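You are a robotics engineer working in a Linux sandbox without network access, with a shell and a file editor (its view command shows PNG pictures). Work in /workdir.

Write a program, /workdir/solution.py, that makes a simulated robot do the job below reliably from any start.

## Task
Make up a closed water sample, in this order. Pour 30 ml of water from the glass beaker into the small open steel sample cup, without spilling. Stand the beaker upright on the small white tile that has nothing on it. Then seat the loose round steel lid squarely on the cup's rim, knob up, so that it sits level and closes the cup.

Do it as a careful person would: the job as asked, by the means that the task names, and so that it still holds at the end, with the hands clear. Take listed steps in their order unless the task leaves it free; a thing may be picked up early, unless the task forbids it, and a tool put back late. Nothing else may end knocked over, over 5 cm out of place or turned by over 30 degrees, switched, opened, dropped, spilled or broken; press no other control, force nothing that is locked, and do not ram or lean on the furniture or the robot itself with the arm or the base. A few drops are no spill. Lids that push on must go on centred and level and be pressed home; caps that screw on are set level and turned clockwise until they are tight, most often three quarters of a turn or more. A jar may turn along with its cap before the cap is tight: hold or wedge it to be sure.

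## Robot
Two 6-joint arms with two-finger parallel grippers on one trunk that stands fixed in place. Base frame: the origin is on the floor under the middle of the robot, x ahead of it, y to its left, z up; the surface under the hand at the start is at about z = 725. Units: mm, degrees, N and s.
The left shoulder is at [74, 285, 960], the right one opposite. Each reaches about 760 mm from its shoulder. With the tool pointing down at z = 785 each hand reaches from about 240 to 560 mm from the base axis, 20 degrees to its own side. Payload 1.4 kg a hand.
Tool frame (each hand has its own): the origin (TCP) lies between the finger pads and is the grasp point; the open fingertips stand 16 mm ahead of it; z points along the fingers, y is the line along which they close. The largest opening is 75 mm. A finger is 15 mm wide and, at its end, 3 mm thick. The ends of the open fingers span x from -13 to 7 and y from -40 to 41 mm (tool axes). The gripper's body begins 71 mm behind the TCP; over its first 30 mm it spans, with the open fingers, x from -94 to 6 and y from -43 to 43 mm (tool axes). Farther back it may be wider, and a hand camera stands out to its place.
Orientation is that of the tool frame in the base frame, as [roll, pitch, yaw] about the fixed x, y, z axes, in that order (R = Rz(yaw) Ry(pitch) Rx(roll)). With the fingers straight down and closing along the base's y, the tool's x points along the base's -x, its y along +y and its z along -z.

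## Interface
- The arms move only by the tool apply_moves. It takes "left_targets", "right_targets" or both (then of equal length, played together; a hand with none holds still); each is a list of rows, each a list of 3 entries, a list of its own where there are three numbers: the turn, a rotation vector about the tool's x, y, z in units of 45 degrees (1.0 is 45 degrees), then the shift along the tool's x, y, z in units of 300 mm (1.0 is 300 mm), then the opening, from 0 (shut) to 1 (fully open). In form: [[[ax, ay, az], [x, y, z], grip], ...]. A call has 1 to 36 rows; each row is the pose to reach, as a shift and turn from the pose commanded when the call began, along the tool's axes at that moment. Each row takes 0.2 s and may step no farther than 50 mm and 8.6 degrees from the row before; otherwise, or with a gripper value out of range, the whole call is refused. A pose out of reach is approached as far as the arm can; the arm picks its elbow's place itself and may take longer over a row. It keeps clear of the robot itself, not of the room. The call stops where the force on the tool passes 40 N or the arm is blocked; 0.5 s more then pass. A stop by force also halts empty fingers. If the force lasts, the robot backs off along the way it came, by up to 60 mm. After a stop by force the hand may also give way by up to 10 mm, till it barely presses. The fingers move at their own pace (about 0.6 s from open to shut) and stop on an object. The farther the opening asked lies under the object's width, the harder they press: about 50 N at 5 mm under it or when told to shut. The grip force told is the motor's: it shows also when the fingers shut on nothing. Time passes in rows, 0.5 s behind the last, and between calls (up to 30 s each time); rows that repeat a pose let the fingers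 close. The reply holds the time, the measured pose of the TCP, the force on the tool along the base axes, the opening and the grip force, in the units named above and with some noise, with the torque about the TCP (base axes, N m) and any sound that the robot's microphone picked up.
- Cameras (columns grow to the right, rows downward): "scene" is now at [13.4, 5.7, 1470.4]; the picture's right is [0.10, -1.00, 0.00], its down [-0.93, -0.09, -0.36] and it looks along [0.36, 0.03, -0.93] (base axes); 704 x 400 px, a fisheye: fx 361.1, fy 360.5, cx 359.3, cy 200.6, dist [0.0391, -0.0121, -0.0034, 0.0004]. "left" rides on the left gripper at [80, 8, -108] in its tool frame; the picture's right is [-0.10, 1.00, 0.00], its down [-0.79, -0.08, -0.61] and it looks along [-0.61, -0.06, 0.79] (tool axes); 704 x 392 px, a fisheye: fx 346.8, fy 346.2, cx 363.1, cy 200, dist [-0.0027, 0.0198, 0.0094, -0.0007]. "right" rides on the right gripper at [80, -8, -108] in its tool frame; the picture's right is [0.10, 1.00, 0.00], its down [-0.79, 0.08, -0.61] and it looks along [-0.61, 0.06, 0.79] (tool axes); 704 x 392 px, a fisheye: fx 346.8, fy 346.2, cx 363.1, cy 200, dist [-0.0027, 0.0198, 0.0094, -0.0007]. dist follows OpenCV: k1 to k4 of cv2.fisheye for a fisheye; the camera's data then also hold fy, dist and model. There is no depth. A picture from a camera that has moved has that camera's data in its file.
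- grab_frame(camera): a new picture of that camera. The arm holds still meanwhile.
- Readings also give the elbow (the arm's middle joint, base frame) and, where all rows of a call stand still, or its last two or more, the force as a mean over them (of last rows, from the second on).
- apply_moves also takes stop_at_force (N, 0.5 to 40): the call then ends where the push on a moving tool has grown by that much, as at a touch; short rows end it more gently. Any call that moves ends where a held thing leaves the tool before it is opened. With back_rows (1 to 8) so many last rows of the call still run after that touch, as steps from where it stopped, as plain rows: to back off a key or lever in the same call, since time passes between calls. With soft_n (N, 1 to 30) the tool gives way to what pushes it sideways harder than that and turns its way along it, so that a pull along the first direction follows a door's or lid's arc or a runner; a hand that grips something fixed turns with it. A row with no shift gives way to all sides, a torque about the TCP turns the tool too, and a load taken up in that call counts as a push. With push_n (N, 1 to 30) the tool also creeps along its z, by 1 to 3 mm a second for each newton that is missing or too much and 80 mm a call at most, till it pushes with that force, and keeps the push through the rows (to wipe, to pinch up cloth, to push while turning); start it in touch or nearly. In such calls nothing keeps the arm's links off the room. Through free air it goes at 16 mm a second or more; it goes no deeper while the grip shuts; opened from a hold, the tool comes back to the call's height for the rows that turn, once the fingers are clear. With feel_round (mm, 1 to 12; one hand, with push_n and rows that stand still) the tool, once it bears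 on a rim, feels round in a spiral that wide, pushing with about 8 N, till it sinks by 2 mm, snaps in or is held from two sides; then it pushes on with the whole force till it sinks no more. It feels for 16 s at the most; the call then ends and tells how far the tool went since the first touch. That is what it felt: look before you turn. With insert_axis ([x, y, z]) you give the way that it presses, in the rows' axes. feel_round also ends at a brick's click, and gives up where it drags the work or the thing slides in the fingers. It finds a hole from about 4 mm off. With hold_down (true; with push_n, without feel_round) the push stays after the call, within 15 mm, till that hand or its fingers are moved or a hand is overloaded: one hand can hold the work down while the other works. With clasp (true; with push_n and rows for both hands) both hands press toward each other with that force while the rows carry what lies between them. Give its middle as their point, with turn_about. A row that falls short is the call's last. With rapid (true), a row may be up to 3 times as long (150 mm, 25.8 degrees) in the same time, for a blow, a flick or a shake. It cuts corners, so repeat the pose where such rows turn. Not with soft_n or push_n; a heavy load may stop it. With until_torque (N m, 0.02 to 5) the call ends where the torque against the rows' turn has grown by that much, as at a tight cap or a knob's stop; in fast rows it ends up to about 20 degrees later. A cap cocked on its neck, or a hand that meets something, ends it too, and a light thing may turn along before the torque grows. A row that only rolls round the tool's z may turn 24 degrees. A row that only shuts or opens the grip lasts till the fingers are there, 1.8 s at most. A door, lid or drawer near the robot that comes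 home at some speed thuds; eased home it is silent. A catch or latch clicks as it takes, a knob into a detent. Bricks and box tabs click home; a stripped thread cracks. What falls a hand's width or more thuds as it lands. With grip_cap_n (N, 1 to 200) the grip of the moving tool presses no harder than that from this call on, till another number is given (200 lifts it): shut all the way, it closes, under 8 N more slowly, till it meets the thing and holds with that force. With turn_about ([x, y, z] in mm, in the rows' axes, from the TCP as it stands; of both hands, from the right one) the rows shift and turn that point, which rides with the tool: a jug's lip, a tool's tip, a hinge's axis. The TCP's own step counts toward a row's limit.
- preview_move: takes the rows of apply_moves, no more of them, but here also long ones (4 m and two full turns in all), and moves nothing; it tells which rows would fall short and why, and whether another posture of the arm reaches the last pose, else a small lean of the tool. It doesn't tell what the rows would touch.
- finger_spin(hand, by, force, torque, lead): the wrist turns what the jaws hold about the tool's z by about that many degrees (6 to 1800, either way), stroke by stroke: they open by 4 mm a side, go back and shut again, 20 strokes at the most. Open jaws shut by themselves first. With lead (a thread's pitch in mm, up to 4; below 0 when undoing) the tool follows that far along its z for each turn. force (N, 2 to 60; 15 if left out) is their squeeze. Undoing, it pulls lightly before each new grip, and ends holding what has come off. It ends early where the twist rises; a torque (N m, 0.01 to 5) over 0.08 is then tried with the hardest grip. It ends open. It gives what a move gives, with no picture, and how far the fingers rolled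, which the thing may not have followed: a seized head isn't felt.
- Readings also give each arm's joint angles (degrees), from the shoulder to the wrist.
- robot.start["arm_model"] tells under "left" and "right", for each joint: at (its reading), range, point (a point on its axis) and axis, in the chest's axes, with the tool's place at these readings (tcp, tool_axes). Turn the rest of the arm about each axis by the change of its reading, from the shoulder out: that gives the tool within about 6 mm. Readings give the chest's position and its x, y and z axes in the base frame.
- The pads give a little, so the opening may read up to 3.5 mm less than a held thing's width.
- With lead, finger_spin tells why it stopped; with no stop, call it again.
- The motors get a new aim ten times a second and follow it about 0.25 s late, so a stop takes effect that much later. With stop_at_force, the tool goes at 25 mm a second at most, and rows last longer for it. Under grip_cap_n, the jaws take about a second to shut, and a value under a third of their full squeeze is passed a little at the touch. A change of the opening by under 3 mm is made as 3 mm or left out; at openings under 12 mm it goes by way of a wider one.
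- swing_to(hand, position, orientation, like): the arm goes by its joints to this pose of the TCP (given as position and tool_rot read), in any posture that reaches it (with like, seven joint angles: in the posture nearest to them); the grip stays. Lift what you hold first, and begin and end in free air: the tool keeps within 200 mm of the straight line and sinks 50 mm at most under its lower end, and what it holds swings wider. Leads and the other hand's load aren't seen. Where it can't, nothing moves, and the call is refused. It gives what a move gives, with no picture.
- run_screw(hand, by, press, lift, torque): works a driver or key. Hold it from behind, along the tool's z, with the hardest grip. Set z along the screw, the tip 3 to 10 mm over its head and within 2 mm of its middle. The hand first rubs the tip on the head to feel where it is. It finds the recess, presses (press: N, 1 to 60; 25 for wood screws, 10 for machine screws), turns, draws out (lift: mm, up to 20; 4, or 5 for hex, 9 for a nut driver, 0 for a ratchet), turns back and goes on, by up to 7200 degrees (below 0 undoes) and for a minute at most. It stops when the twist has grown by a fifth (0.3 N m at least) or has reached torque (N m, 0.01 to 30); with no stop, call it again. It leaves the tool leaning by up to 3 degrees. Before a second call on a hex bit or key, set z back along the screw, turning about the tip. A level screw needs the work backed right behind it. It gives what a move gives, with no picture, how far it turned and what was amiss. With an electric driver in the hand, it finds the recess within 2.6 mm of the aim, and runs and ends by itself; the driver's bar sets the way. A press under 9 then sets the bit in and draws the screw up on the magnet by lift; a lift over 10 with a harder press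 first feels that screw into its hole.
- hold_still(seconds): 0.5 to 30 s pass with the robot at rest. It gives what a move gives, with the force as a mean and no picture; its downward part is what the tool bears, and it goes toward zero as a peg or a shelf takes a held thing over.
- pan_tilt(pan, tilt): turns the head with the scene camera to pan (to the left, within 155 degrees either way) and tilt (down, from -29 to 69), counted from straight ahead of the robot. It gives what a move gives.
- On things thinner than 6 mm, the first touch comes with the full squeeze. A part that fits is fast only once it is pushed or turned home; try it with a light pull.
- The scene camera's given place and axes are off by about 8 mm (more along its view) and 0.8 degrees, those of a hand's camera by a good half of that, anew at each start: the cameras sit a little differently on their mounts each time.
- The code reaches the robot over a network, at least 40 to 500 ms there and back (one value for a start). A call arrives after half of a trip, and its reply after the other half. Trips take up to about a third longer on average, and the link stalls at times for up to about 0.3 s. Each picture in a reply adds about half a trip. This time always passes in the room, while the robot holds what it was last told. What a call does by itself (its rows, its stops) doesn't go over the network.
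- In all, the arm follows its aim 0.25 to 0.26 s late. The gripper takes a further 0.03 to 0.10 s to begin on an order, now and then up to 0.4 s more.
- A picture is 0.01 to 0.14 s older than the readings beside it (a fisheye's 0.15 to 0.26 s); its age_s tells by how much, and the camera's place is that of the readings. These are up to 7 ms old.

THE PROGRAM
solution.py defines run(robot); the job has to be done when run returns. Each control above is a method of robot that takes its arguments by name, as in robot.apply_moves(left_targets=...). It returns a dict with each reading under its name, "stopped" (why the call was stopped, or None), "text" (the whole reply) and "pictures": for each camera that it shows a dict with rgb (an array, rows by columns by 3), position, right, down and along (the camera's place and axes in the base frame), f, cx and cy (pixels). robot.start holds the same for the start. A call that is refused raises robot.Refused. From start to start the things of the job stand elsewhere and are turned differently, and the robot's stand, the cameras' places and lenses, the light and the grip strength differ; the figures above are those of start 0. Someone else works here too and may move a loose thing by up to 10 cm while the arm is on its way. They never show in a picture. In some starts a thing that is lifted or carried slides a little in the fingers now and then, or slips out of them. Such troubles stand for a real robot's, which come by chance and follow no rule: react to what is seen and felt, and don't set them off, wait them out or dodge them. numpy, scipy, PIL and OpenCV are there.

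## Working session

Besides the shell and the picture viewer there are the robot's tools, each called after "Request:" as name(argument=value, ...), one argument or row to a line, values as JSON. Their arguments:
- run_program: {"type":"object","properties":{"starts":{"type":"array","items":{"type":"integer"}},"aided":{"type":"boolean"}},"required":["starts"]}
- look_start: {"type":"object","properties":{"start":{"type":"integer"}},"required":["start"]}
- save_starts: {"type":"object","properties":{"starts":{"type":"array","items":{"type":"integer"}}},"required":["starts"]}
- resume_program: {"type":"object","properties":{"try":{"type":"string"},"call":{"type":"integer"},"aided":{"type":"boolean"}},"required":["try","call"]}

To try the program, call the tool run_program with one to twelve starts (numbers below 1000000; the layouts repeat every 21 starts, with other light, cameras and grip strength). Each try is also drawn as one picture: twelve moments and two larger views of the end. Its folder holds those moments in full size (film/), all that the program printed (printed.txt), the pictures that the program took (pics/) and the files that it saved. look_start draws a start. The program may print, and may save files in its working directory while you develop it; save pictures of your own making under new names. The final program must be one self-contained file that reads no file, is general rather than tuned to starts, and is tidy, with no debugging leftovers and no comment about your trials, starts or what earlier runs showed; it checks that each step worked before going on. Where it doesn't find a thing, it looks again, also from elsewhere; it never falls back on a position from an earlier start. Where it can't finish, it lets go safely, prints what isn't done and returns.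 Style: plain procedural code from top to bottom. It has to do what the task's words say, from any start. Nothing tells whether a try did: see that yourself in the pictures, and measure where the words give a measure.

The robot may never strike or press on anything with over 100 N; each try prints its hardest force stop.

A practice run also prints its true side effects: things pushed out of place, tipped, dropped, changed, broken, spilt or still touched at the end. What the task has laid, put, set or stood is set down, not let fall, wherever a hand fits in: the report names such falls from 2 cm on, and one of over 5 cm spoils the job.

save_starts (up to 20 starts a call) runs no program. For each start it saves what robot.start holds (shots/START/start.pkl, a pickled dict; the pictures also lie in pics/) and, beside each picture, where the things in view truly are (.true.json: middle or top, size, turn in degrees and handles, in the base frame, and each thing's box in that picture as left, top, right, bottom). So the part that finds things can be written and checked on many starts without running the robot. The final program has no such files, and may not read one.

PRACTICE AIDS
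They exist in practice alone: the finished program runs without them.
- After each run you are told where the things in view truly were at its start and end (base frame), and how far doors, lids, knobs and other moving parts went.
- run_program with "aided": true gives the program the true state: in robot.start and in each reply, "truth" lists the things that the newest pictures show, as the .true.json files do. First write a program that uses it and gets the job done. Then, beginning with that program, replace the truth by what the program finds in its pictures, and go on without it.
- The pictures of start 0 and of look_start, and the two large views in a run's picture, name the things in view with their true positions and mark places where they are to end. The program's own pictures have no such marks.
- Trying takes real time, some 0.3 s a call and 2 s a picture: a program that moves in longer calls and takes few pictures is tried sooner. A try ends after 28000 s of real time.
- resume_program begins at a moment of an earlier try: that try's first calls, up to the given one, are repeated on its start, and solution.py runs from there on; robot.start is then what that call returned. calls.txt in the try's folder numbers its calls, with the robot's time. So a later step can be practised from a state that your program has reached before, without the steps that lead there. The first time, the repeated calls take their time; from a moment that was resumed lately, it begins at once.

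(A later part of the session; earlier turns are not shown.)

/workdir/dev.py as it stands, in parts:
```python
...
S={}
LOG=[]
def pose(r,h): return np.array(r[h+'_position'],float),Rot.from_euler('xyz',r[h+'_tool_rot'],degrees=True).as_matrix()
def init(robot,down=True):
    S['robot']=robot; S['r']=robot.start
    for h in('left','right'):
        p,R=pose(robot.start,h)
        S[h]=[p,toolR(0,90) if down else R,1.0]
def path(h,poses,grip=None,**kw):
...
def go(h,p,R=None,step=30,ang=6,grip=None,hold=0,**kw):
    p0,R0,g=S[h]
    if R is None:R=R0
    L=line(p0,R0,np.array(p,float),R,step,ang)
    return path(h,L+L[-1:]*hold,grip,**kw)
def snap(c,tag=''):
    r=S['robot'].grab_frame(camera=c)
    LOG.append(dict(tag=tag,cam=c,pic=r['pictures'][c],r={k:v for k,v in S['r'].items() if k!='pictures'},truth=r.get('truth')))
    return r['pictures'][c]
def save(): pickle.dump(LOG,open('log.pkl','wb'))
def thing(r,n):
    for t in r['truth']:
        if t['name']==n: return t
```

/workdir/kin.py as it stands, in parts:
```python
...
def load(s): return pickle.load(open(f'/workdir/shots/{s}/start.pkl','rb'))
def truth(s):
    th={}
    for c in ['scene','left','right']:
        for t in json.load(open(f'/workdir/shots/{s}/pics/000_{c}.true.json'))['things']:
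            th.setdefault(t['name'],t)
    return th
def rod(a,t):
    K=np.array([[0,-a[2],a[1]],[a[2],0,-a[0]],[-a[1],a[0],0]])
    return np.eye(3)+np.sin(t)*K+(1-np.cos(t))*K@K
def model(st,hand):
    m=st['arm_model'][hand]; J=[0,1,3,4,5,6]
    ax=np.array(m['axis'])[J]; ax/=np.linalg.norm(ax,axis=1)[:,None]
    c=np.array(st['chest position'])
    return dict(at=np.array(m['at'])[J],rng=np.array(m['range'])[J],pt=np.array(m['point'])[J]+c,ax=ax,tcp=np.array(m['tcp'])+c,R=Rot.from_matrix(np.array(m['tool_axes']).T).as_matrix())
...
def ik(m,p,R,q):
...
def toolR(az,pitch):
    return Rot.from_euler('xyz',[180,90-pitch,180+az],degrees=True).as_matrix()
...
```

View /workdir/view/s.png

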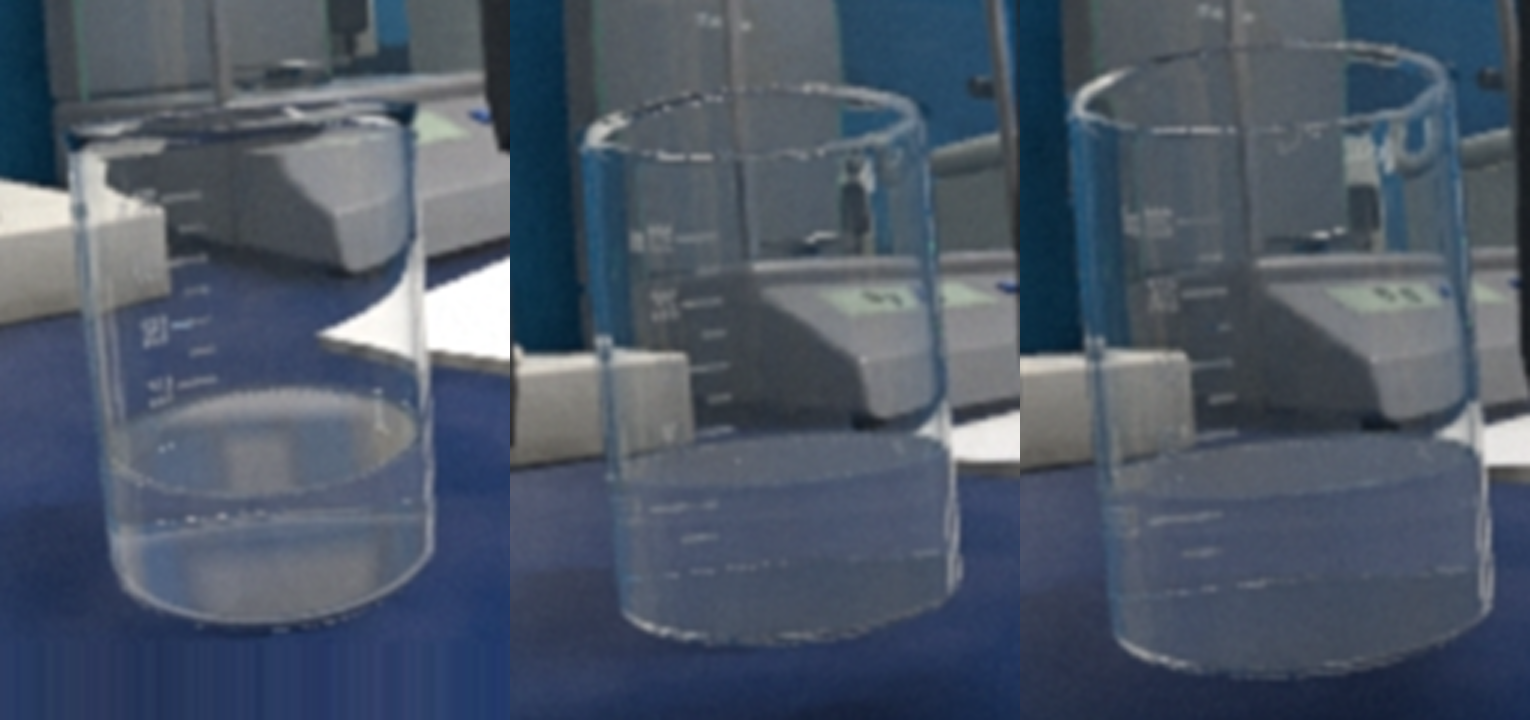

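```bash
cd /workdir; cat > solution.py <<'E'
import sys; sys.path.insert(0,'/workdir')
from dev import *
def run(robot):
    try: body(robot)
    finally: save()
def vec(az): return np.array([np.cos(np.radians(az)),np.sin(np.radians(az)),0])
def body(robot):
    init(robot)
    b=np.array(thing(robot.start,'lab beaker')['centre']); c=np.array(thing(robot.start,'steel sample cup')['centre'])
    robot.pan_tilt(pan=0,tilt=60)
    go('left',[280,400,980]); go('right',[280,-420,1000])
    az=np.degrees(np.arctan2(b[1]-300,b[0]-60)); R=toolR(az,35); u=vec(az)
    g=np.array([b[0],b[1],725+58.])
    go('left',g-u*40+[0,0,130],R)
    go('left',g-u*70+[0,0,50],R)
    go('left',g-u*70,R)
    go('left',g,R,step=8); snap('left','in')
    go('left',g,grip=0,hold=4); print(thing(S['r'],'lab beaker')); snap('left','grip');print(LOG[-1]['truth'][0])
    go('left',g+[0,0,70],step=10); snap('left','lift');print(LOG[-1]['truth'][0])
    # right camera looking into the cup
    go('right',[c[0]+70,c[1]-110,900],toolR(0,90)); snap('right','empty')
    az2=-40; u2=vec(az2); s=vec(az2-90)
    lipT=R.T@(vec(az-90)*35+[0,0,37])
    def P(t,h):
        Rt=rod(u2,np.radians(t))@toolR(az2,35)
        lip=np.array([c[0],c[1],766+h])-s*12
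        return lip-Rt@lipT,Rt
    go('left',*P(0,85),step=15,ang=3); snap('left','over')
    path('left',[P(t,85-t*1.1) for t in range(2,51,2)]); snap('left','50');snap('right','50');snap('scene','50')
    for t in (55,58,60,62,64,66,68,70):
        go('left',*P(t,30-(t-50)*.5),ang=.7,hold=8); snap('left',str(t));snap('right',str(t)); print(LOG[-2]['truth'][0])
    snap('scene','70')
    path('left',[P(t,min(85,max(20,85-t*1.1))) for t in range(68,-1,-4)]); snap('left','back');snap('right','back');snap('scene','back')
E
```

```text
(no output)
```

Request:
run_program(
  starts=[8],
  aided=true,
)

```text
start 8: the program ran to its end; ended at 63 s after 49 calls; force stops 0; side effects: spilled 9 ml or g; beaker is still touched; something was spilt; picture: runs/005_start8/film.png
truly, at the start (base frame, mm): lab beaker middle [518.0, 42.0, 772.0], turned 95.0 degrees; steel sample cup middle [398.0, -140.0, 746.0], turned -47.0 degrees; small white tile middle [592.0, -178.0, 728.0], turned -78.0 degrees; flat cup lid middle [450.0, -380.0, 737.0], turned 47.0 degrees; sixth sample cup rim top [398.0, -140.0, 766.0], turned -162.0 degrees; test tube middle [565.0, -512.0, 804.0], turned 161.0 degrees; watch glass middle [590.0, -360.0, 730.0], turned -90.0 degrees; napkin pack middle [669.0, 323.0, 776.0], turned -80.0 degrees; test tube middle [566.0, -543.0, 804.0], turned 161.0 degrees
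truly, at the end (base frame, mm): lab beaker middle [424.0, -95.0, 777.0], turned 87.0 degrees; steel sample cup middle [400.0, -154.0, 746.0], turned -46.0 degrees; small white tile middle [592.0, -178.0, 728.0], turned -78.0 degrees; flat cup lid middle [450.0, -380.0, 737.0], turned 47.0 degrees; sixth sample cup rim top [400.0, -154.0, 766.0], turned -161.0 degrees; watch glass middle [590.0, -360.0, 730.0], turned -90.0 degrees; test tube middle [565.0, -512.0, 804.0], turned 161.0 degrees; test tube middle [566.0, -543.0, 804.0], turned 161.0 degrees; test tube middle [600.0, -541.0, 804.0], turned 147.0 degrees; top drawer middle [501.0, -425.0, 616.0], slid to 0.0 (shut 0.0, open 455.0); test tube middle [568.0, -573.0, 804.0], turned 161.0 degrees; test tube rack middle [590.0, -590.0, 762.0], turned -87.0 degrees; test tube middle [606.0, -601.0, 804.0], turned 111.0 degrees; test tube middle [575.0, -633.0, 804.0], turned 110.0 degrees; lab balance side door middle [885.0, -331.0, 917.0], slid to 0.0 (shut 0.0, open 108.0); balance pan middle [886.0, -230.0, 818.0], turned -90.0 degrees
truly, parts that move: top drawer slides from 0 (shut) to 455 (open) mm: 0 at the start, 0 to 0 on the way, 0 at the end; hot plate dial turns from 0 (shut) to 270 (open) degrees: 0 at the start, 0 to 0 on the way, 0 at the end; lab balance tare button slides from 0 (shut) to 2 (open) mm: -0 at the start, -0 to -0 on the way, -0 at the end; lab balance side door slides from 0 (shut) to 108 (open) mm: 0 at the start, 0 to 0 on the way, 0 at the end
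4.9] dp=[-0.5  3.3 -6. ] dR=[ 0.3  1.2 -0.1] F=[-0.8, 2.2, 2.7] w=68.5 g=56.4 q=[60.7, 55.8, 0.0, 99.5, -35.1, 136.3, -37.5] []
{'name': 'lab beaker', 'centre': [450.0, -85.0, 784.0], 'size': [75.0, 71.0, 95.0], 'yaw': 101.0, 'tilt': 55, 'foot_top_z': [715.0, 853.0]}
t=37.0 left p=[437.3 -89.4 797.4] dp=[-0.5  3.2 -4.7] dR=[ 0.   1.1 -0.1] F=[-0.8, 3.1, 2.4] w=68.5 g=57.1 q=[61.2, 56.8, 0.0, 99.2, -37.2, 138.1, -40.6] []
{'name': 'lab beaker', 'centre': [450.0, -86.0, 786.0], 'size': [75.0, 71.0, 95.0], 'yaw': 104.0, 'tilt': 58, 'foot_top_z': [718.0, 855.0]}
t=40.4 left p=[437.3 -90.3 798.8] dp=[-0.3  2.6 -4. ] dR=[-0.1  1.2  0. ] F=[-1.5, 4.3, 2.5] w=68.5 g=56.8 q=[61.5, 57.4, 0.0, 98.6, -38.1, 139.2, -42.5] []
{'name': 'lab beaker', 'centre': [451.0, -87.0, 788.0], 'size': [75.0, 71.0, 95.0], 'yaw': 105.0, 'tilt': 60, 'foot_top_z': [720.0, 856.0]}
t=43.8 left p=[437.1 -90.9 800.6] dp=[-0.2  2.3 -2.9] dR=[-0.3  1.  -0.2] F=[-1.6, 4.5, 2.5] w=68.5 g=56.7 q=[61.8, 58.1, 0.0, 98.6, -40.3, 140.2, -45.2] []
{'name': 'lab beaker', 'centre': [451.0, -88.0, 790.0], 'size': [75.0, 71.0, 95.0], 'yaw': 107.0, 'tilt': 62, 'foot_top_z': [723.0, 858.0]}
t=47.2 left p=[437.7 -91.8 802.5] dp=[ 0.7  1.8 -1.7] dR=[-0.2  0.6  0.1] F=[-1.3, 3.2, 2.2] w=68.5 g=56.8 q=[62.1, 59.2, 0.0, 97.7, -42.0, 141.7, -47.8] []
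{'name': 'lab beaker', 'centre': [452.0, -88.0, 792.0], 'size': [75.0, 71.0, 95.0], 'yaw': 109.0, 'tilt': 64, 'foot_top_z': [726.0, 859.0]}
t=50.6 left p=[437.  -92.2 804.3] dp=[ 0.4  1.8 -0.6] dR=[-0.5  0.5  0.4] F=[-1.4, 3.8, 3.0] w=68.5 g=57.3 q=[62.5, 60.0, 0.0, 97.3, -43.8, 142.9, -50.3] []
{'name': 'lab beaker', 'centre': [451.0, -89.0, 794.0], 'size': [75.0, 71.0, 95.0], 'yaw': 111.0, 'tilt': 66, 'foot_top_z': [728.0, 860.0]}
t=53.9 left p=[437.3 -93.7 805.9] dp=[1.1 0.8 0.3] dR=[-0.6  0.4  0.2] F=[-1.5, 4.1, 3.6] w=68.3 g=56.4 q=[62.7, 61.0, 0.0, 96.8, -45.9, 143.8, -53.1] []
{'name': 'lab beaker', 'centre': [452.0, -90.0, 796.0], 'size': [75.0, 71.0, 95.0], 'yaw': 113.0, 'tilt': 68, 'foot_top_z': [731.0, 862.0]}
t=57.3 left p=[437.1 -94.4 807.8] dp=[1.3 0.6 1.6] dR=[-0.6  0.   0.2] F=[-1.5, 2.5, 3.4] w=68.3 g=56.4 q=[63.0, 62.0, 0.0, 96.4, -48.5, 144.8, -56.3] []
{'name': 'lab beaker', 'centre': [452.0, -91.0, 799.0], 'size': [75.0, 71.0, 95.0], 'yaw': 115.0, 'tilt': 70, 'foot_top_z': [734.0, 863.0]}
t=62.4 left p=[421.  -96.2 790.3] dp=[ -7.2   7.8 -23.7] dR=[ 3.   2.1 -0.4] F=[0.5, -0.8, -2.4] w=68.3 g=56.6 q=[49.7, 42.8, 0.0, 106.1, -19.9, 97.8, 5.1] []
```

```bash
cd /workdir; head -22 runs/005_start8/printed.txt | cut -c1-200; python3 sheet.py 005 "tag in ('grip','lift','over','50','empty','70') and not (tag=='70' and cam!='scene')"
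```

```text
t=2.0 left p=[282.3 398.9 979.9] dp=[ 2.3 -1.1 -0.1] dR=[0.6 0.4 0.1] F=[6.9, 0.0, 2.3] w=75.0 g=0.0 q=[-19.9, 2.7, 0.0, 101.9, 75.5, 90.7, -19.8] []
t=3.7 right p=[ 276.7 -419.2 1001.4] dp=[-3.3  0.8  1.4] dR=[ 0.1  0.3 -0.2] F=[-5.0, 4.0, -4.1] w=75.0 g=0.0 q=[-24.5, 3.6, 0.0, 96.0, 80.7, 90.0, -24.4] []
t=7.2 left p=[481.1  65.  907.6] dp=[-2.   3.4 -5.4] dR=[0.5 0.8 0.4] F=[-6.4, 4.0, 1.1] w=75.0 g=0.0 q=[29.2, 16.8, 0.0, 117.6, -8.4, 90.1, 0.1] []
t=8.4 left p=[458.9  75.9 833.4] dp=[ 1.9 -0.5  0.4] dR=[0.1 0.  0.4] F=[1.0, 0.6, 2.7] w=75.0 g=0.0 q=[29.4, 23.5, 0.0, 130.6, -29.1, 90.4, 0.1] []
t=9.5 left p=[457.9  76.  783.8] dp=[ 0.9 -0.4  0.8] dR=[0.2 0.1 0.4] F=[0.1, 0.2, 3.1] w=75.0 g=0.1 q=[29.5, 33.5, 0.0, 131.8, -40.0, 90.4, 0.2] []
t=12.0 left p=[516.2  43.5 782.3] dp=[-1.8  1.5 -0.7] dR=[ 0.1 -0.1  0.2] F=[-4.7, 2.6, 2.4] w=75.0 g=0.1 q=[29.5, 42.2, 0.0, 113.8, -31.1, 90.3, 0.0] []
t=14.1 left p=[516.7  43.4 782.7] dp=[-1.3  1.4 -0.3] dR=[ 0.  -0.   0.2] F=[-2.5, 2.4, 1.7] w=68.5 g=56.8 q=[29.4, 42.2, 0.0, 113.7, -30.9, 90.1, 0.0] []
{'name': 'lab beaker', 'centre': [521.0, 44.0, 773.0], 'size': [75.0, 71.0, 95.0], 'yaw': 99.0, 'tilt': 0, 'foot_top_z': [725.0, 820.0]}
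{'name': 'lab beaker', 'centre': [521.0, 44.0, 773.0], 'size': [75.0, 71.0, 95.0], 'yaw': 99.0, 'tilt': 0, 'foot_top_z': [725.0, 820.0]}
t=16.4 left p=[506.3  49.5 824.9] dp=[-11.7   7.5 -28.1] dR=[2.2 3.7 0.2] F=[-0.4, 0.7, -4.5] w=68.5 g=56.6 q=[29.3, 33.6, 0.0, 112.2, -16.5, 90.1, 0.0] []
{'name': 'lab beaker', 'centre': [510.0, 51.0, 813.0], 'size': [75.0, 71.0, 95.0], 'yaw': 99.0, 'tilt': 5, 'foot_top_z': [762.0, 865.0]}
t=19.4 right p=[ 468.  -248.   901.3] dp=[0.  2.  1.3] dR=[ 0.6 -0.6  0.1] F=[-7.8, -1.3, -2.1] w=75.0 g=0.1 q=[6.4, 43.0, 0.0, 63.3, 73.1, 89.5, 6.3] []
t=22.7 left p=[421.1 -92.5 798.7] dp=[ -7.1  11.5 -15.3] dR=[2.6 2.1 0. ] F=[-2.8, 2.9, -0.5] w=68.5 g=56.5 q=[49.3, 41.1, 0.0, 107.1, -19.6, 97.6, 5.3] []
t=28.6 left p=[435.5 -86.7 790.7] dp=[-2.9  5.2 -8.3] dR=[ 0.9  1.7 -0.2] F=[-1.7, 5.1, 2.6] w=68.5 g=56.5 q=[59.9, 54.0, 0.0, 100.6, -31.6, 133.1, -32.2] []
t=33.3 left p=[437.6 -88.9 794.9] dp=[-0.5  3.3 -6. ] dR=[ 0.3  1.2 -0.1] F=[-0.8, 2.2, 2.7] w=68.5 g=56.4 q=[60.7, 55.8, 0.0, 99.5, -35.1, 136.3, -37.5] []
{'name': 'lab beaker', 'centre': [450.0, -85.0, 784.0], 'size': [75.0, 71.0, 95.0], 'yaw': 101.0, 'tilt': 55, 'foot_top_z': [715.0, 853.0]}
t=37.0 left p=[437.3 -89.4 797.4] dp=[-0.5  3.2 -4.7] dR=[ 0.   1.1 -0.1] F=[-0.8, 3.1, 2.4] w=68.5 g=57.1 q=[61.2, 56.8, 0.0, 99.2, -37.2, 138.1, -40.6] []
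{'name': 'lab beaker', 'centre': [450.0, -86.0, 786.0], 'size': [75.0, 71.0, 95.0], 'yaw': 104.0, 'tilt': 58, 'foot_top_z': [718.0, 855.0]}
t=40.4 left p=[437.3 -90.3 798.8] dp=[-0.3  2.6 -4. ] dR=[-0.1  1.2  0. ] F=[-1.5, 4.3, 2.5] w=68.5 g=56.8 q=[61.5, 57.4, 0.0, 98.6, -38.1, 139.2, -42.5] []
{'name': 'lab beaker', 'centre': [451.0, -87.0, 788.0], 'size': [75.0, 71.0, 95.0], 'yaw': 105.0, 'tilt': 60, 'foot_top_z': [720.0, 856.0]}
t=43.8 left p=[437.1 -90.9 800.6] dp=[-0.2  2.3 -2.9] dR=[-0.3  1.  -0.2] F=[-1.6, 4.5, 2.5] w=68.5 g=56.7 q=[61.8, 58.1, 0.0, 98.6, -40.3, 140.2, -45.2] []
{'name': 'lab beaker', 'centre': [451.0, -88.0, 790.0], 'size': [75.0, 71.0, 95.0], 'yaw': 107.0, 'tilt': 62, 'foot_top_z': [723.0, 858.0]}
```

View /workdir/view/s.png

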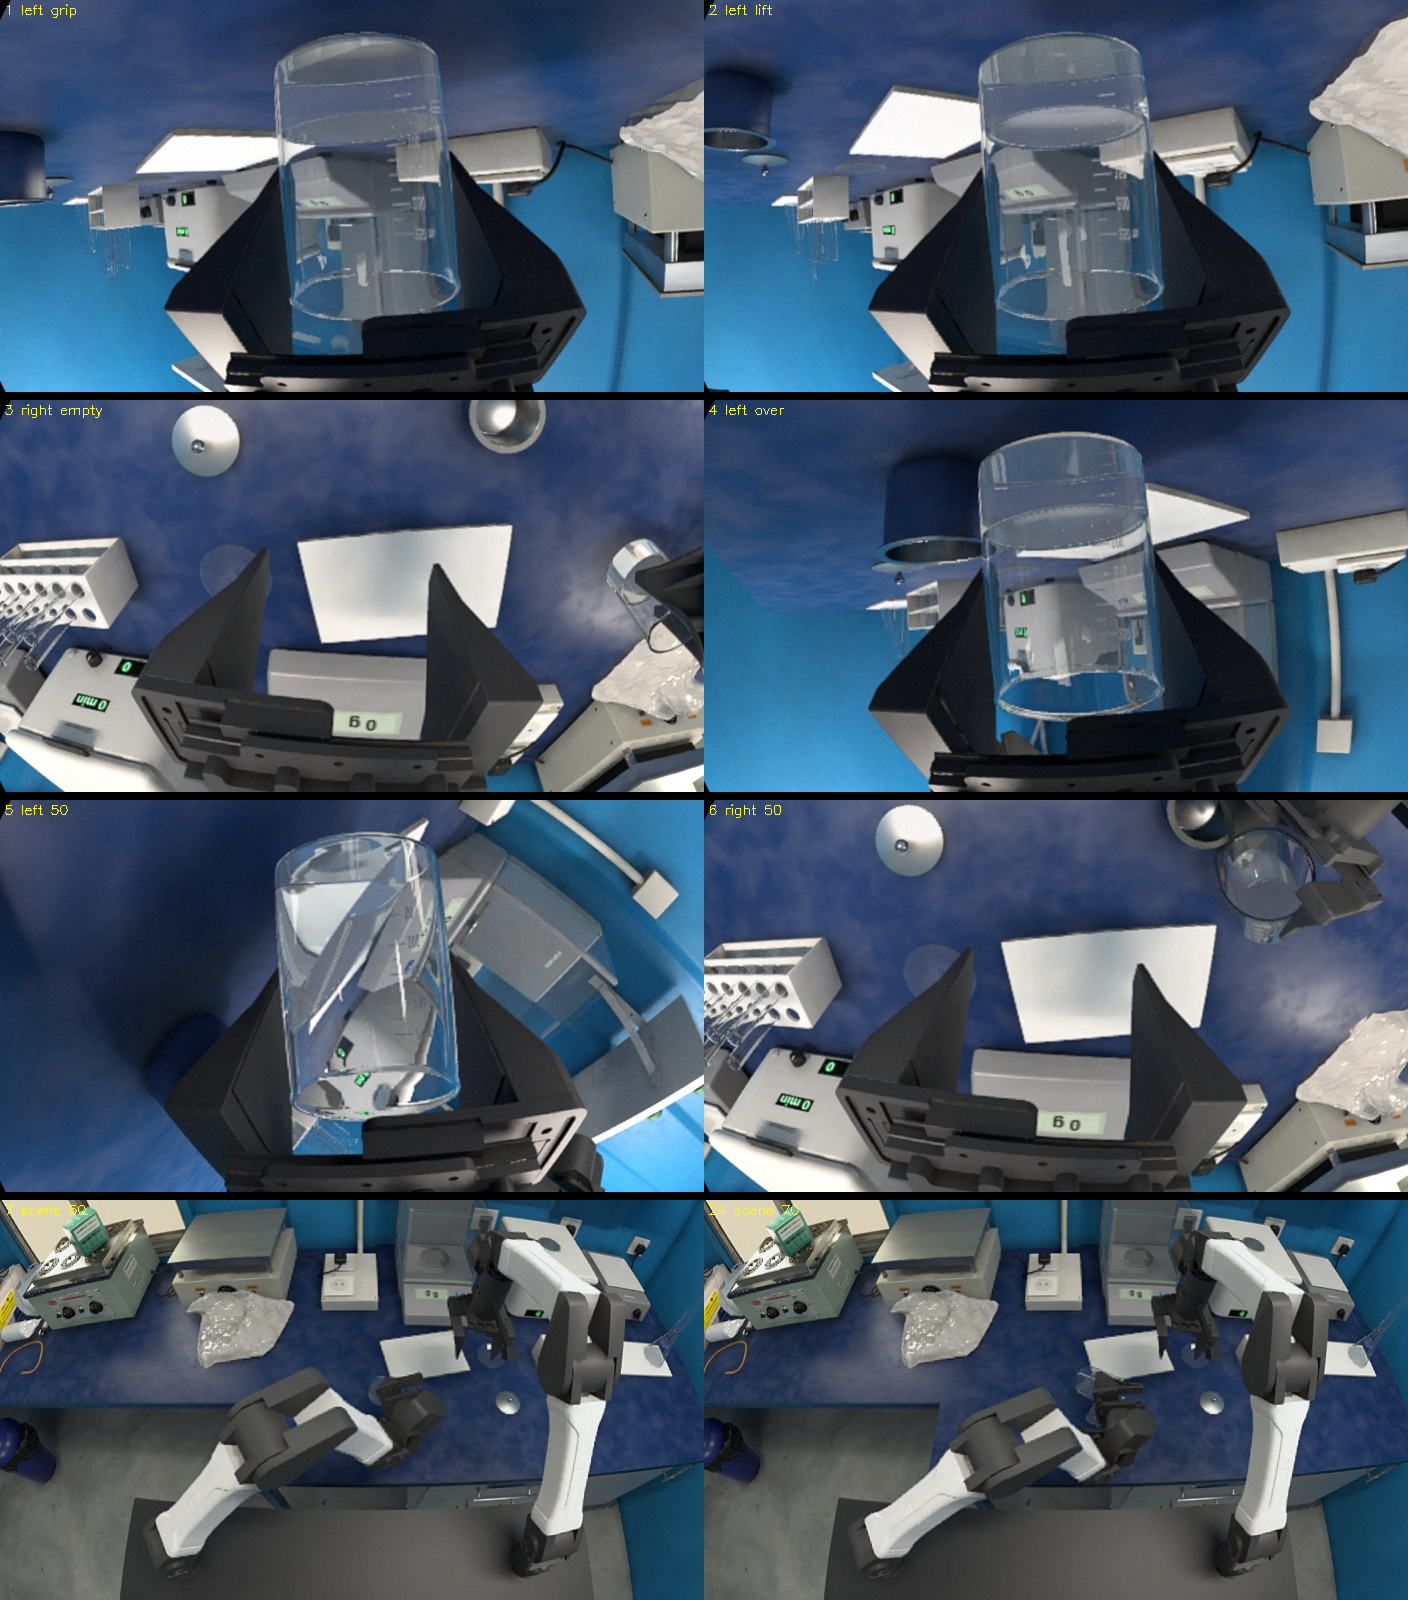

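```bash
cd /workdir; python3 sheet.py 005 "cam=='right' and i>5" 4 2 "(440,0,620,150)"; cp view/s.png view/s2.png; python3 sheet.py 005 "cam=='left' and i>4" 5 1 "(200,10,500,370)"
```

```text
(no output)
```

View /workdir/view/s2.png

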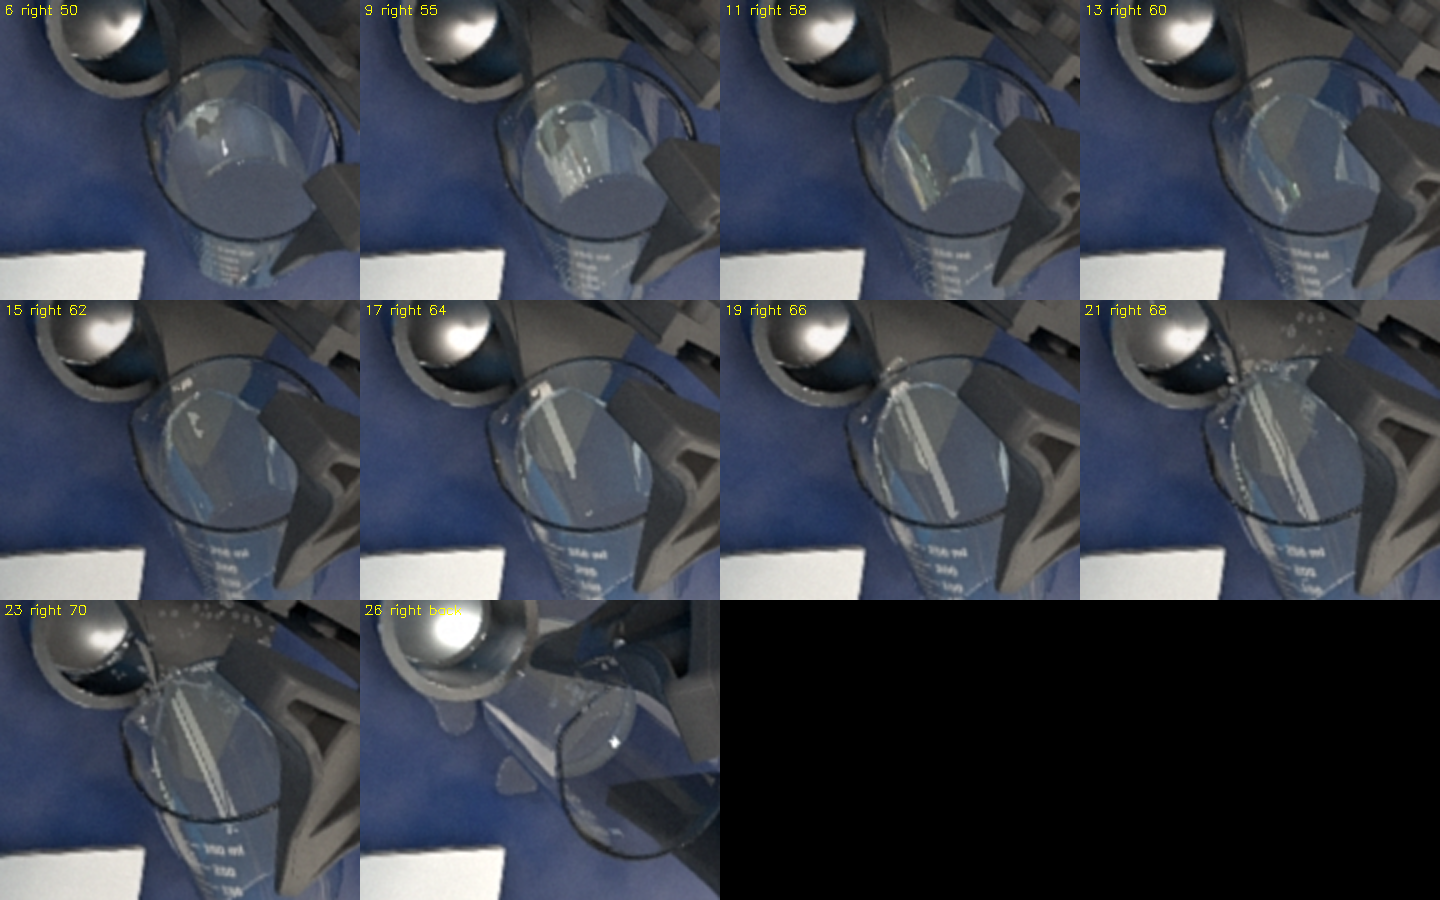

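View /workdir/view/s.png

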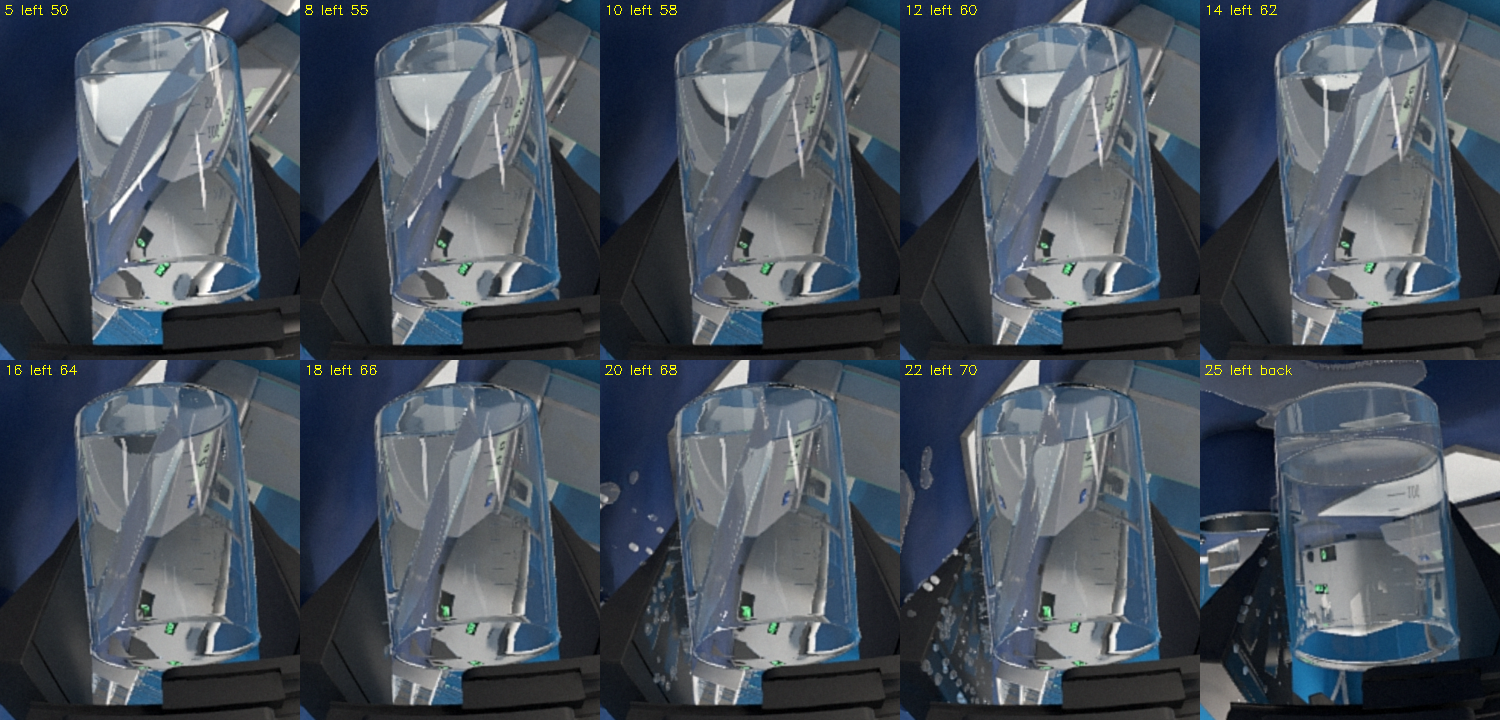

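```bash
cd /workdir; cat > plan1.py <<'E'
from kin import *
np.set_printoptions(precision=0,suppress=True,linewidth=200)
def vec(az): return np.array([np.cos(np.radians(az)),np.sin(np.radians(az)),0])
m=model(load(0),'left')
def pourpose(c,az,pitch,psi,t,gh=50,h=25):
    R0=toolR(az,pitch); s=vec(az+psi)
    lipT=R0.T@(s*35+[0,0,95-gh])
    Rt=rod(np.cross([0,0,1],s),np.radians(t))@R0
    hh=max(h,95*np.cos(np.radians(t))-41+20)
    return np.array([c[0],c[1],766+hh])-s*10-Rt@lipT,Rt
def feas(c,az,pitch,psi):
    rad=np.degrees(np.arctan2(c[1]-300,c[0]-60))
    q=[-rad,40,110,-20,90,0];mar=99
    for t in (0,20,40,60,80):
        q,e=ik(m,*pourpose(c,az,pitch,psi,t),q)
        if e>1:return -1
        mar=min(mar,(q-m['rng'][:,0]).min(),(m['rng'][:,1]-q).min(),q[2]-25)
    return mar
if __name__=='__main__':
  for s in (9,2,0,3,5,11,16,15):
    c=truth(s)['steel sample cup']['centre']
    rad=np.degrees(np.arctan2(c[1]-300,c[0]-60))
    print(s,c,round(rad),round(np.hypot(c[1]-300,c[0]-60)))
    for pitch in (25,35,45):
        out=f'  p{pitch}:'
        for psi in (-150,-120,-90,-60,-30,0,30,60,90,120,150,180):
            best=max((feas(c,rad+d,pitch,psi),d) for d in range(-75,76,15))
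            out+=f' {psi}:'+(f'{best[0]:3.0f}@{best[1]:<3d}' if best[0]>0 else '  --   ')
        print(out)
E
python3 plan1.py
```

```text
9 [484.0, -182.0, 746.0] -49 642
  p25: -150:  --    -120:  8@-30 -90: 37@15  -60: 40@-30 -30:  --    0:  --    30:  --    60: 40@30  90: 37@-15 120:  8@30  150:  --    180:  --   
  p35: -150:  --    -120:  9@15  -90: 39@0   -60: 31@-30 -30:  --    0:  --    30:  --    60: 31@30  90: 39@0   120:  9@-15 150:  --    180:  --   
  p45: -150:  --    -120: 17@15  -90: 28@0   -60:  6@-30 -30:  --    0:  --    30:  --    60:  6@30  90: 28@0   120: 17@-15 150:  --    180:  --   
2 [416.0, -163.0, 746.0] -52 584
  p25: -150:  --    -120:  --    -90: 24@15  -60: 50@-15 -30: 28@-45 0:  --    30: 28@45  60: 50@15  90: 24@-15 120:  --    150:  --    180:  --   
  p35: -150:  --    -120:  --    -90: 28@15  -60: 43@-30 -30: 15@-60 0:  --    30: 15@60  60: 43@30  90: 28@-15 120:  --    150:  --    180:  --   
  p45: -150:  --    -120:  --    -90: 34@0   -60: 42@-30 -30:  --    0:  --    30:  --    60: 42@30  90: 34@0   120:  --    150:  --    180:  --   
0 [375.0, -151.0, 746.0] -55 550
  p25: -150:  --    -120:  --    -90: 21@30  -60: 47@-15 -30: 35@-45 0:  --    30: 35@45  60: 47@15  90: 21@-30 120:  --    150:  --    180:  --   
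  p35: -150:  --    -120:  --    -90: 27@15  -60: 43@-30 -30: 35@-60 0:  --    30: 35@60  60: 43@30  90: 27@-15 120:  --    150:  --    180:  --   
  p45: -150:  --    -120:  --    -90: 30@0   -60: 41@-30 -30: 30@-60 0:  --    30: 30@60  60: 41@30  90: 30@0   120:  --    150:  --    180:  --   
3 [332.0, -82.0, 746.0] -55 469
  p25: -150:  --    -120:  --    -90: 14@-75 -60: 41@-30 -30: 44@-30 0: 16@-60 30: 44@30  60: 41@30  90: 14@75  120:  --    150:  --    180:  --   
  p35: -150:  --    -120:  --    -90: 14@15  -60: 44@-30 -30: 42@-30 0: 17@-75 30: 42@30  60: 44@30  90: 14@-15 120:  --    150:  --    180:  --   
  p45: -150:  --    -120:  --    -90: 15@15  -60: 40@-30 -30: 45@-45 0:  9@-75 30: 45@45  60: 40@30  90: 15@-15 120:  --    150:  --    180:  --   
5 [330.0, -5.0, 746.0] -48 407
  p25: -150:  --    -120:  --    -90:  4@30  -60: 30@-30 -30: 30@-45 0: 25@-45 30: 30@45  60: 30@30  90:  4@-30 120:  --    150:  --    180:  --   
  p35: -150:  --    -120:  --    -90:  7@30  -60: 36@-30 -30: 40@-45 0: 21@-60 30: 40@45  60: 36@30  90:  7@-30 120:  --    150:  --    180:  --   
  p45: -150:  --    -120:  --    -90: 13@15  -60: 39@-30 -30: 45@-45 0: 23@75  30: 45@45  60: 39@30  90: 13@-15 120:  --    150:  --    180:  --   
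11 [370.0, 67.0, 746.0] -37 388
  p25: -150:  --    -120:  --    -90:  2@45  -60: 25@-30 -30: 29@-45 0: 28@-45 30: 29@45  60: 25@30  90:  2@-45 120:  --    150:  --    180:  --   
  p35: -150:  --    -120:  --    -90:  6@30  -60: 31@-30 -30: 39@-45 0: 25@-60 30: 39@45  60: 31@30  90:  6@-30 120:  --    150:  --    180:  --   
  p45: -150:  --    -120:  --    -90: 12@15  -60: 38@-30 -30: 45@-45 0: 21@75  30: 45@45  60: 38@30  90: 12@-15 120:  --    150:  --    180:  --   
16 [292.0, 107.0, 746.0] -40 302
  p25: -150:  --    -120:  --    -90:  6@45  -60:  9@45  -30: 23@-45 0: 20@-45 30: 23@45  60:  9@-45 90:  6@-45 120:  --    150:  --    180:  --   
  p35: -150:  --    -120:  --    -90:  5@45  -60: 11@-30 -30: 28@-60 0: 26@60  30: 28@60  60: 11@30  90:  5@-45 120:  --    150:  --    180:  --   
  p45: -150:  --    -120:  --    -90:  9@30  -60: 18@-30 -30: 32@-60 0: 29@-60 30: 32@60  60: 18@30  90:  9@-30 120:  --    150:  --    180:  --   
15 [241.0, -90.0, 746.0] -65 430
  p25: -150:  --    -120:  --    -90:  7@30  -60: 36@-30 -30: 34@-30 0: 24@60  30: 34@30  60: 36@30  90:  7@-30 120:  --    150:  --    180:  --   
  p35: -150:  --    -120:  --    -90:  8@30  -60: 42@-30 -30: 40@-30 0: 17@75  30: 40@30  60: 42@30  90:  8@-30 120:  --    150:  --    180:  --   
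  p45: -150:  --    -120:  --    -90: 14@15  -60: 39@-30 -30: 45@-45 0: 20@-75 30: 45@45  60: 39@30  90: 14@-15 120:  --    150:  --    180:  --   
```

```bash
cd /workdir; cat >> dev.py <<'E'
def vec(az): return np.array([np.cos(np.radians(az)),np.sin(np.radians(az)),0])
BIAS={h:[np.zeros(3),np.zeros(3)] for h in('left','right')}
def reach(h,p,R,n=1,step=20,ang=5,tol=(1.5,.5),gain=1,**kw):
    p=np.array(p,float)
    for i in range(n):
        b=BIAS[h]
        r=go(h,p+b[0],Rot.from_rotvec(b[1]).as_matrix()@R,step=step,ang=ang,**kw)
        pm,Rm=pose(r,h)
        e=p-pm; w=Rot.from_matrix(R@Rm.T).as_rotvec()
        print('     err',e,np.degrees(w))
        if np.linalg.norm(e)<tol[0] and np.degrees(np.linalg.norm(w))<tol[1]: break
        BIAS[h]=[b[0]+gain*e,b[1]+gain*w]
    return r
CAMP={'left':np.array([80,8,-108.]),'right':np.array([80,-8,-108.])}
E
cat > solution.py <<'E'
import sys; sys.path.insert(0,'/workdir')
from dev import *
PSI,AZ=-56,-75
def run(robot):
    try: body(robot)
    finally: save()
def body(robot):
    init(robot)
    b=np.array(thing(robot.start,'lab beaker')['centre']); c=np.array(thing(robot.start,'steel sample cup')['centre'])
    robot.pan_tilt(pan=0,tilt=60)
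    go('left',[280,400,980]); go('right',[280,-420,1000])
    az=np.degrees(np.arctan2(b[1]-300,b[0]-60)); R=toolR(az,35); u=vec(az)
    g=np.array([b[0],b[1],725+52.])
    go('left',g-u*40+[0,0,130],R)
    go('left',g-u*70+[0,0,50],R)
    go('left',g-u*70,R)
    go('left',g,R,step=8)
    go('left',g,grip=0,hold=4); snap('left','grip');print(LOG[-1]['truth'][0])
    reach('left',g+[0,0,70],R,n=3,step=10); snap('left','lift');print(LOG[-1]['truth'][0])
    # right camera looking into the cup
    Rr=toolR(0,90)
    reach('right',[c[0]+120,c[1]-110,880],Rr); snap('right','a')
    reach('right',[c[0]+40,c[1]-110,880],Rr); snap('right','empty')
    s=vec(AZ+PSI); ax=np.cross([0,0,1],s)
    lipT=R.T@(vec(az+PSI)*35+u*3+[0,0,43])
    def P(t):
        Rt=rod(ax,np.radians(t))@toolR(AZ,35)
        h=np.interp(t,[0,30,50,60,70],[112,80,42,28,22])
        return np.array([c[0],c[1],766+h])-s*np.interp(t,[0,50],[30,8])-Rt@lipT,Rt
    reach('left',*P(0),n=2,step=15,ang=3); snap('left','over')
    for t in (15,30,40,50): reach('left',*P(t),step=8,ang=2)
    reach('left',*P(55),n=3,step=8,ang=2)
    snap('left','55');snap('right','55');snap('scene','55')
    for t in (60,62,64,66,68,70,72):
        reach('left',*P(t),ang=.5,hold=10,gain=.5); snap('left',str(t));snap('right',str(t)); print(LOG[-2]['truth'][0])
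    snap('scene','70')
    for t in (60,50,30,0): reach('left',*P(t),step=10,ang=3)
    snap('left','back');snap('right','back');snap('scene','back')
    reach('left',g+[0,0,70],R,n=2,step=15,ang=3); snap('left','lift2');snap('right','after')
    reach('right',[c[0]+60,c[1],850],Rr); snap('right','above')
    reach('right',[c[0]-20,c[1],850],Rr); snap('right','above')
E
```

```text
(no output)
```

Request:
run_program(
  starts=[8],
  aided=true,
)

```text
start 8: the program ran to its end; ended at 89 s after 65 calls; force stops 0; side effects: beaker is still touched; picture: runs/006_start8/film.png
truly, at the start (base frame, mm): lab beaker middle [518.0, 42.0, 772.0], turned 95.0 degrees; steel sample cup middle [398.0, -140.0, 746.0], turned -47.0 degrees; small white tile middle [592.0, -178.0, 728.0], turned -78.0 degrees; flat cup lid middle [450.0, -380.0, 737.0], turned 47.0 degrees; sixth sample cup rim top [398.0, -140.0, 766.0], turned -162.0 degrees; test tube middle [565.0, -512.0, 804.0], turned 161.0 degrees; watch glass middle [590.0, -360.0, 730.0], turned -90.0 degrees; napkin pack middle [669.0, 323.0, 776.0], turned -80.0 degrees; test tube middle [566.0, -543.0, 804.0], turned 161.0 degrees
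truly, at the end (base frame, mm): lab beaker middle [522.0, 42.0, 842.0], turned 100.0 degrees; steel sample cup middle [398.0, -140.0, 746.0], turned -47.0 degrees; small white tile middle [592.0, -178.0, 728.0], turned -78.0 degrees; flat cup lid middle [450.0, -380.0, 737.0], turned 47.0 degrees; sixth sample cup rim top [398.0, -140.0, 766.0], turned -162.0 degrees; watch glass middle [590.0, -360.0, 730.0], turned -90.0 degrees; napkin pack middle [669.0, 323.0, 776.0], turned -80.0 degrees; top drawer middle [501.0, -425.0, 616.0], slid to 0.0 (shut 0.0, open 455.0); black hot plate plug middle [920.0, 50.0, 779.0], turned -90.0 degrees; test tube middle [565.0, -512.0, 804.0], turned 161.0 degrees; hot plate dial middle [772.0, 373.0, 788.0], turned to 0.0 degrees (shut 0.0, open 270.0); black hot plate cord middle [926.0, 118.0, 751.0]; test tube middle [566.0, -543.0, 804.0], turned 161.0 degrees
truly, parts that move: top drawer slides from 0 (shut) to 455 (open) mm: 0 at the start, 0 to 0 on the way, 0 at the end; hot plate dial turns from 0 (shut) to 270 (open) degrees: 0 at the start, 0 to 0 on the way, 0 at the end; lab balance tare button slides from 0 (shut) to 2 (open) mm: -0 at the start, -0 to -0 on the way, -0 at the end; second drawer slides from 0 (shut) to 455 (open) mm: 0 at the start, 0 to 0 on the way, 0 at the end
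, 51.4, 0.0, 90.0, -1.5, 123.6, -55.7] []
     err [-1.   1.  -0.4] [ 0.2  0.1 -0. ]
{'name': 'lab beaker', 'centre': [444.0, -92.0, 796.0], 'size': [75.0, 71.0, 95.0], 'yaw': 59.0, 'tilt': 67, 'foot_top_z': [741.0, 851.0]}
t=65.5 left p=[437.1 -94.1 808.3] dp=[ -4.6   6.1 -14.2] dR=[ 0.7  2.6 -0. ] F=[-3.2, 5.0, 0.2] w=68.1 g=56.8 q=[59.6, 52.1, 0.0, 89.4, -1.6, 125.2, -56.7] []
     err [-1.   1.7 -0.5] [0.4 0.  0. ]
{'name': 'lab beaker', 'centre': [443.0, -93.0, 797.0], 'size': [75.0, 71.0, 95.0], 'yaw': 60.0, 'tilt': 69, 'foot_top_z': [743.0, 851.0]}
t=69.7 left p=[436.9 -94.7 811.3] dp=[ -3.8   5.2 -12.7] dR=[ 0.6  2.2 -0.1] F=[-1.6, 5.0, 0.2] w=68.1 g=57.0 q=[60.1, 52.5, 0.0, 88.9, -1.6, 127.3, -57.9] []
     err [-1.3  1.8 -1.7] [0.3 0.4 0.1]
{'name': 'lab beaker', 'centre': [444.0, -93.0, 800.0], 'size': [75.0, 71.0, 95.0], 'yaw': 62.0, 'tilt': 72, 'foot_top_z': [747.0, 853.0]}
t=72.2 left p=[438.1 -92.9 799.6] dp=[ -4.2   3.6 -18.2] dR=[ 2.1  1.2 -0.2] F=[2.7, -4.8, -3.0] w=68.1 g=56.7 q=[57.6, 50.5, 0.0, 91.2, -1.9, 118.0, -52.8] []
     err [-0.3  2.5  4.7] [-1.3  1.2  0.2]
t=73.6 left p=[435.3 -87.8 805.2] dp=[ -7.3   5.4 -21.5] dR=[ 2.4  1.8 -0.3] F=[3.5, -4.8, -3.5] w=68.1 g=56.9 q=[54.4, 45.6, 0.0, 94.7, -0.8, 107.1, -47.1] []
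     err [ 3.1 -1.9  3.3] [-0.2 -0.6  0.1]
t=75.7 left p=[442.5 -85.8 824.5] dp=[ -6.9   5.1 -24.1] dR=[ 2.5  2.3 -0.1] F=[2.3, -3.6, -4.0] w=68.1 g=56.5 q=[47.6, 40.5, 0.0, 96.0, 0.5, 88.2, -38.6] []
     err [-0.4  0.3  2.6] [-0.2 -0.5 -0.2]
t=78.5 left p=[440.  -86.8 838.5] dp=[ -6.8   6.4 -20.6] dR=[3.  2.1 0.1] F=[0.6, -1.3, -0.9] w=68.1 g=56.8 q=[38.7, 39.2, 0.0, 99.7, -7.7, 61.6, -23.1] []
     err [-0.1 -1.2 -3.5] [-0.5  0.2 -0.2]
t=83.1 left p=[515.3  38.9 842.8] dp=[ -9.5   3.3 -24.8] dR=[ 2.4  3.2 -0.6] F=[-0.9, 1.4, -2.7] w=68.1 g=56.6 q=[29.4, 32.8, 0.0, 111.3, -18.4, 88.9, 0.6] []
     err [2.7 3.1 4.2] [ 0.6 -1.1  0.7]
t=84.0 left p=[518.6  42.4 847.4] dp=[ -8.9   3.7 -24.4] dR=[ 1.9  3.6 -0.1] F=[5.5, -3.6, -4.1] w=68.1 g=56.9 q=[29.2, 32.3, 0.0, 111.3, -18.5, 89.9, 0.6] []
     err [-0.6 -0.4 -0.4] [ 0.4 -0.3 -0.5]
t=86.3 right p=[ 458.2 -138.5  857.6] dp=[0.6 1.7 5.3] dR=[ 1.  -0.5  0. ] F=[-7.8, -2.6, -0.7] w=75.0 g=0.1 q=[20.0, 48.4, 0.0, 63.7, 67.1, 90.0, 20.2] []
     err [-0.2 -1.5 -7.6] [-0.3  0.8  0.2]
t=88.3 right p=[ 377.  -141.2  842.5] dp=[-0.4  0.5 -2.2] dR=[0.4 0.7 0. ] F=[6.4, 1.8, -0.9] w=75.0 g=0.1 q=[23.7, 33.9, 0.0, 92.6, 54.9, 90.1, 23.8] []
     err [1.  1.2 7.5] [ 0.6 -1.2 -0. ]
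```

```bash
cd /workdir; python3 sheet.py 006 "cam=='right' and i>3 and tag!='above'" 4 2 "(400,0,580,170)"; cp view/s.png view/s2.png; python3 sheet.py 006 "tag in('above','lift','lift2','70') and (tag!='70' or cam!='right')" 2 
```

```text
(no output)
```

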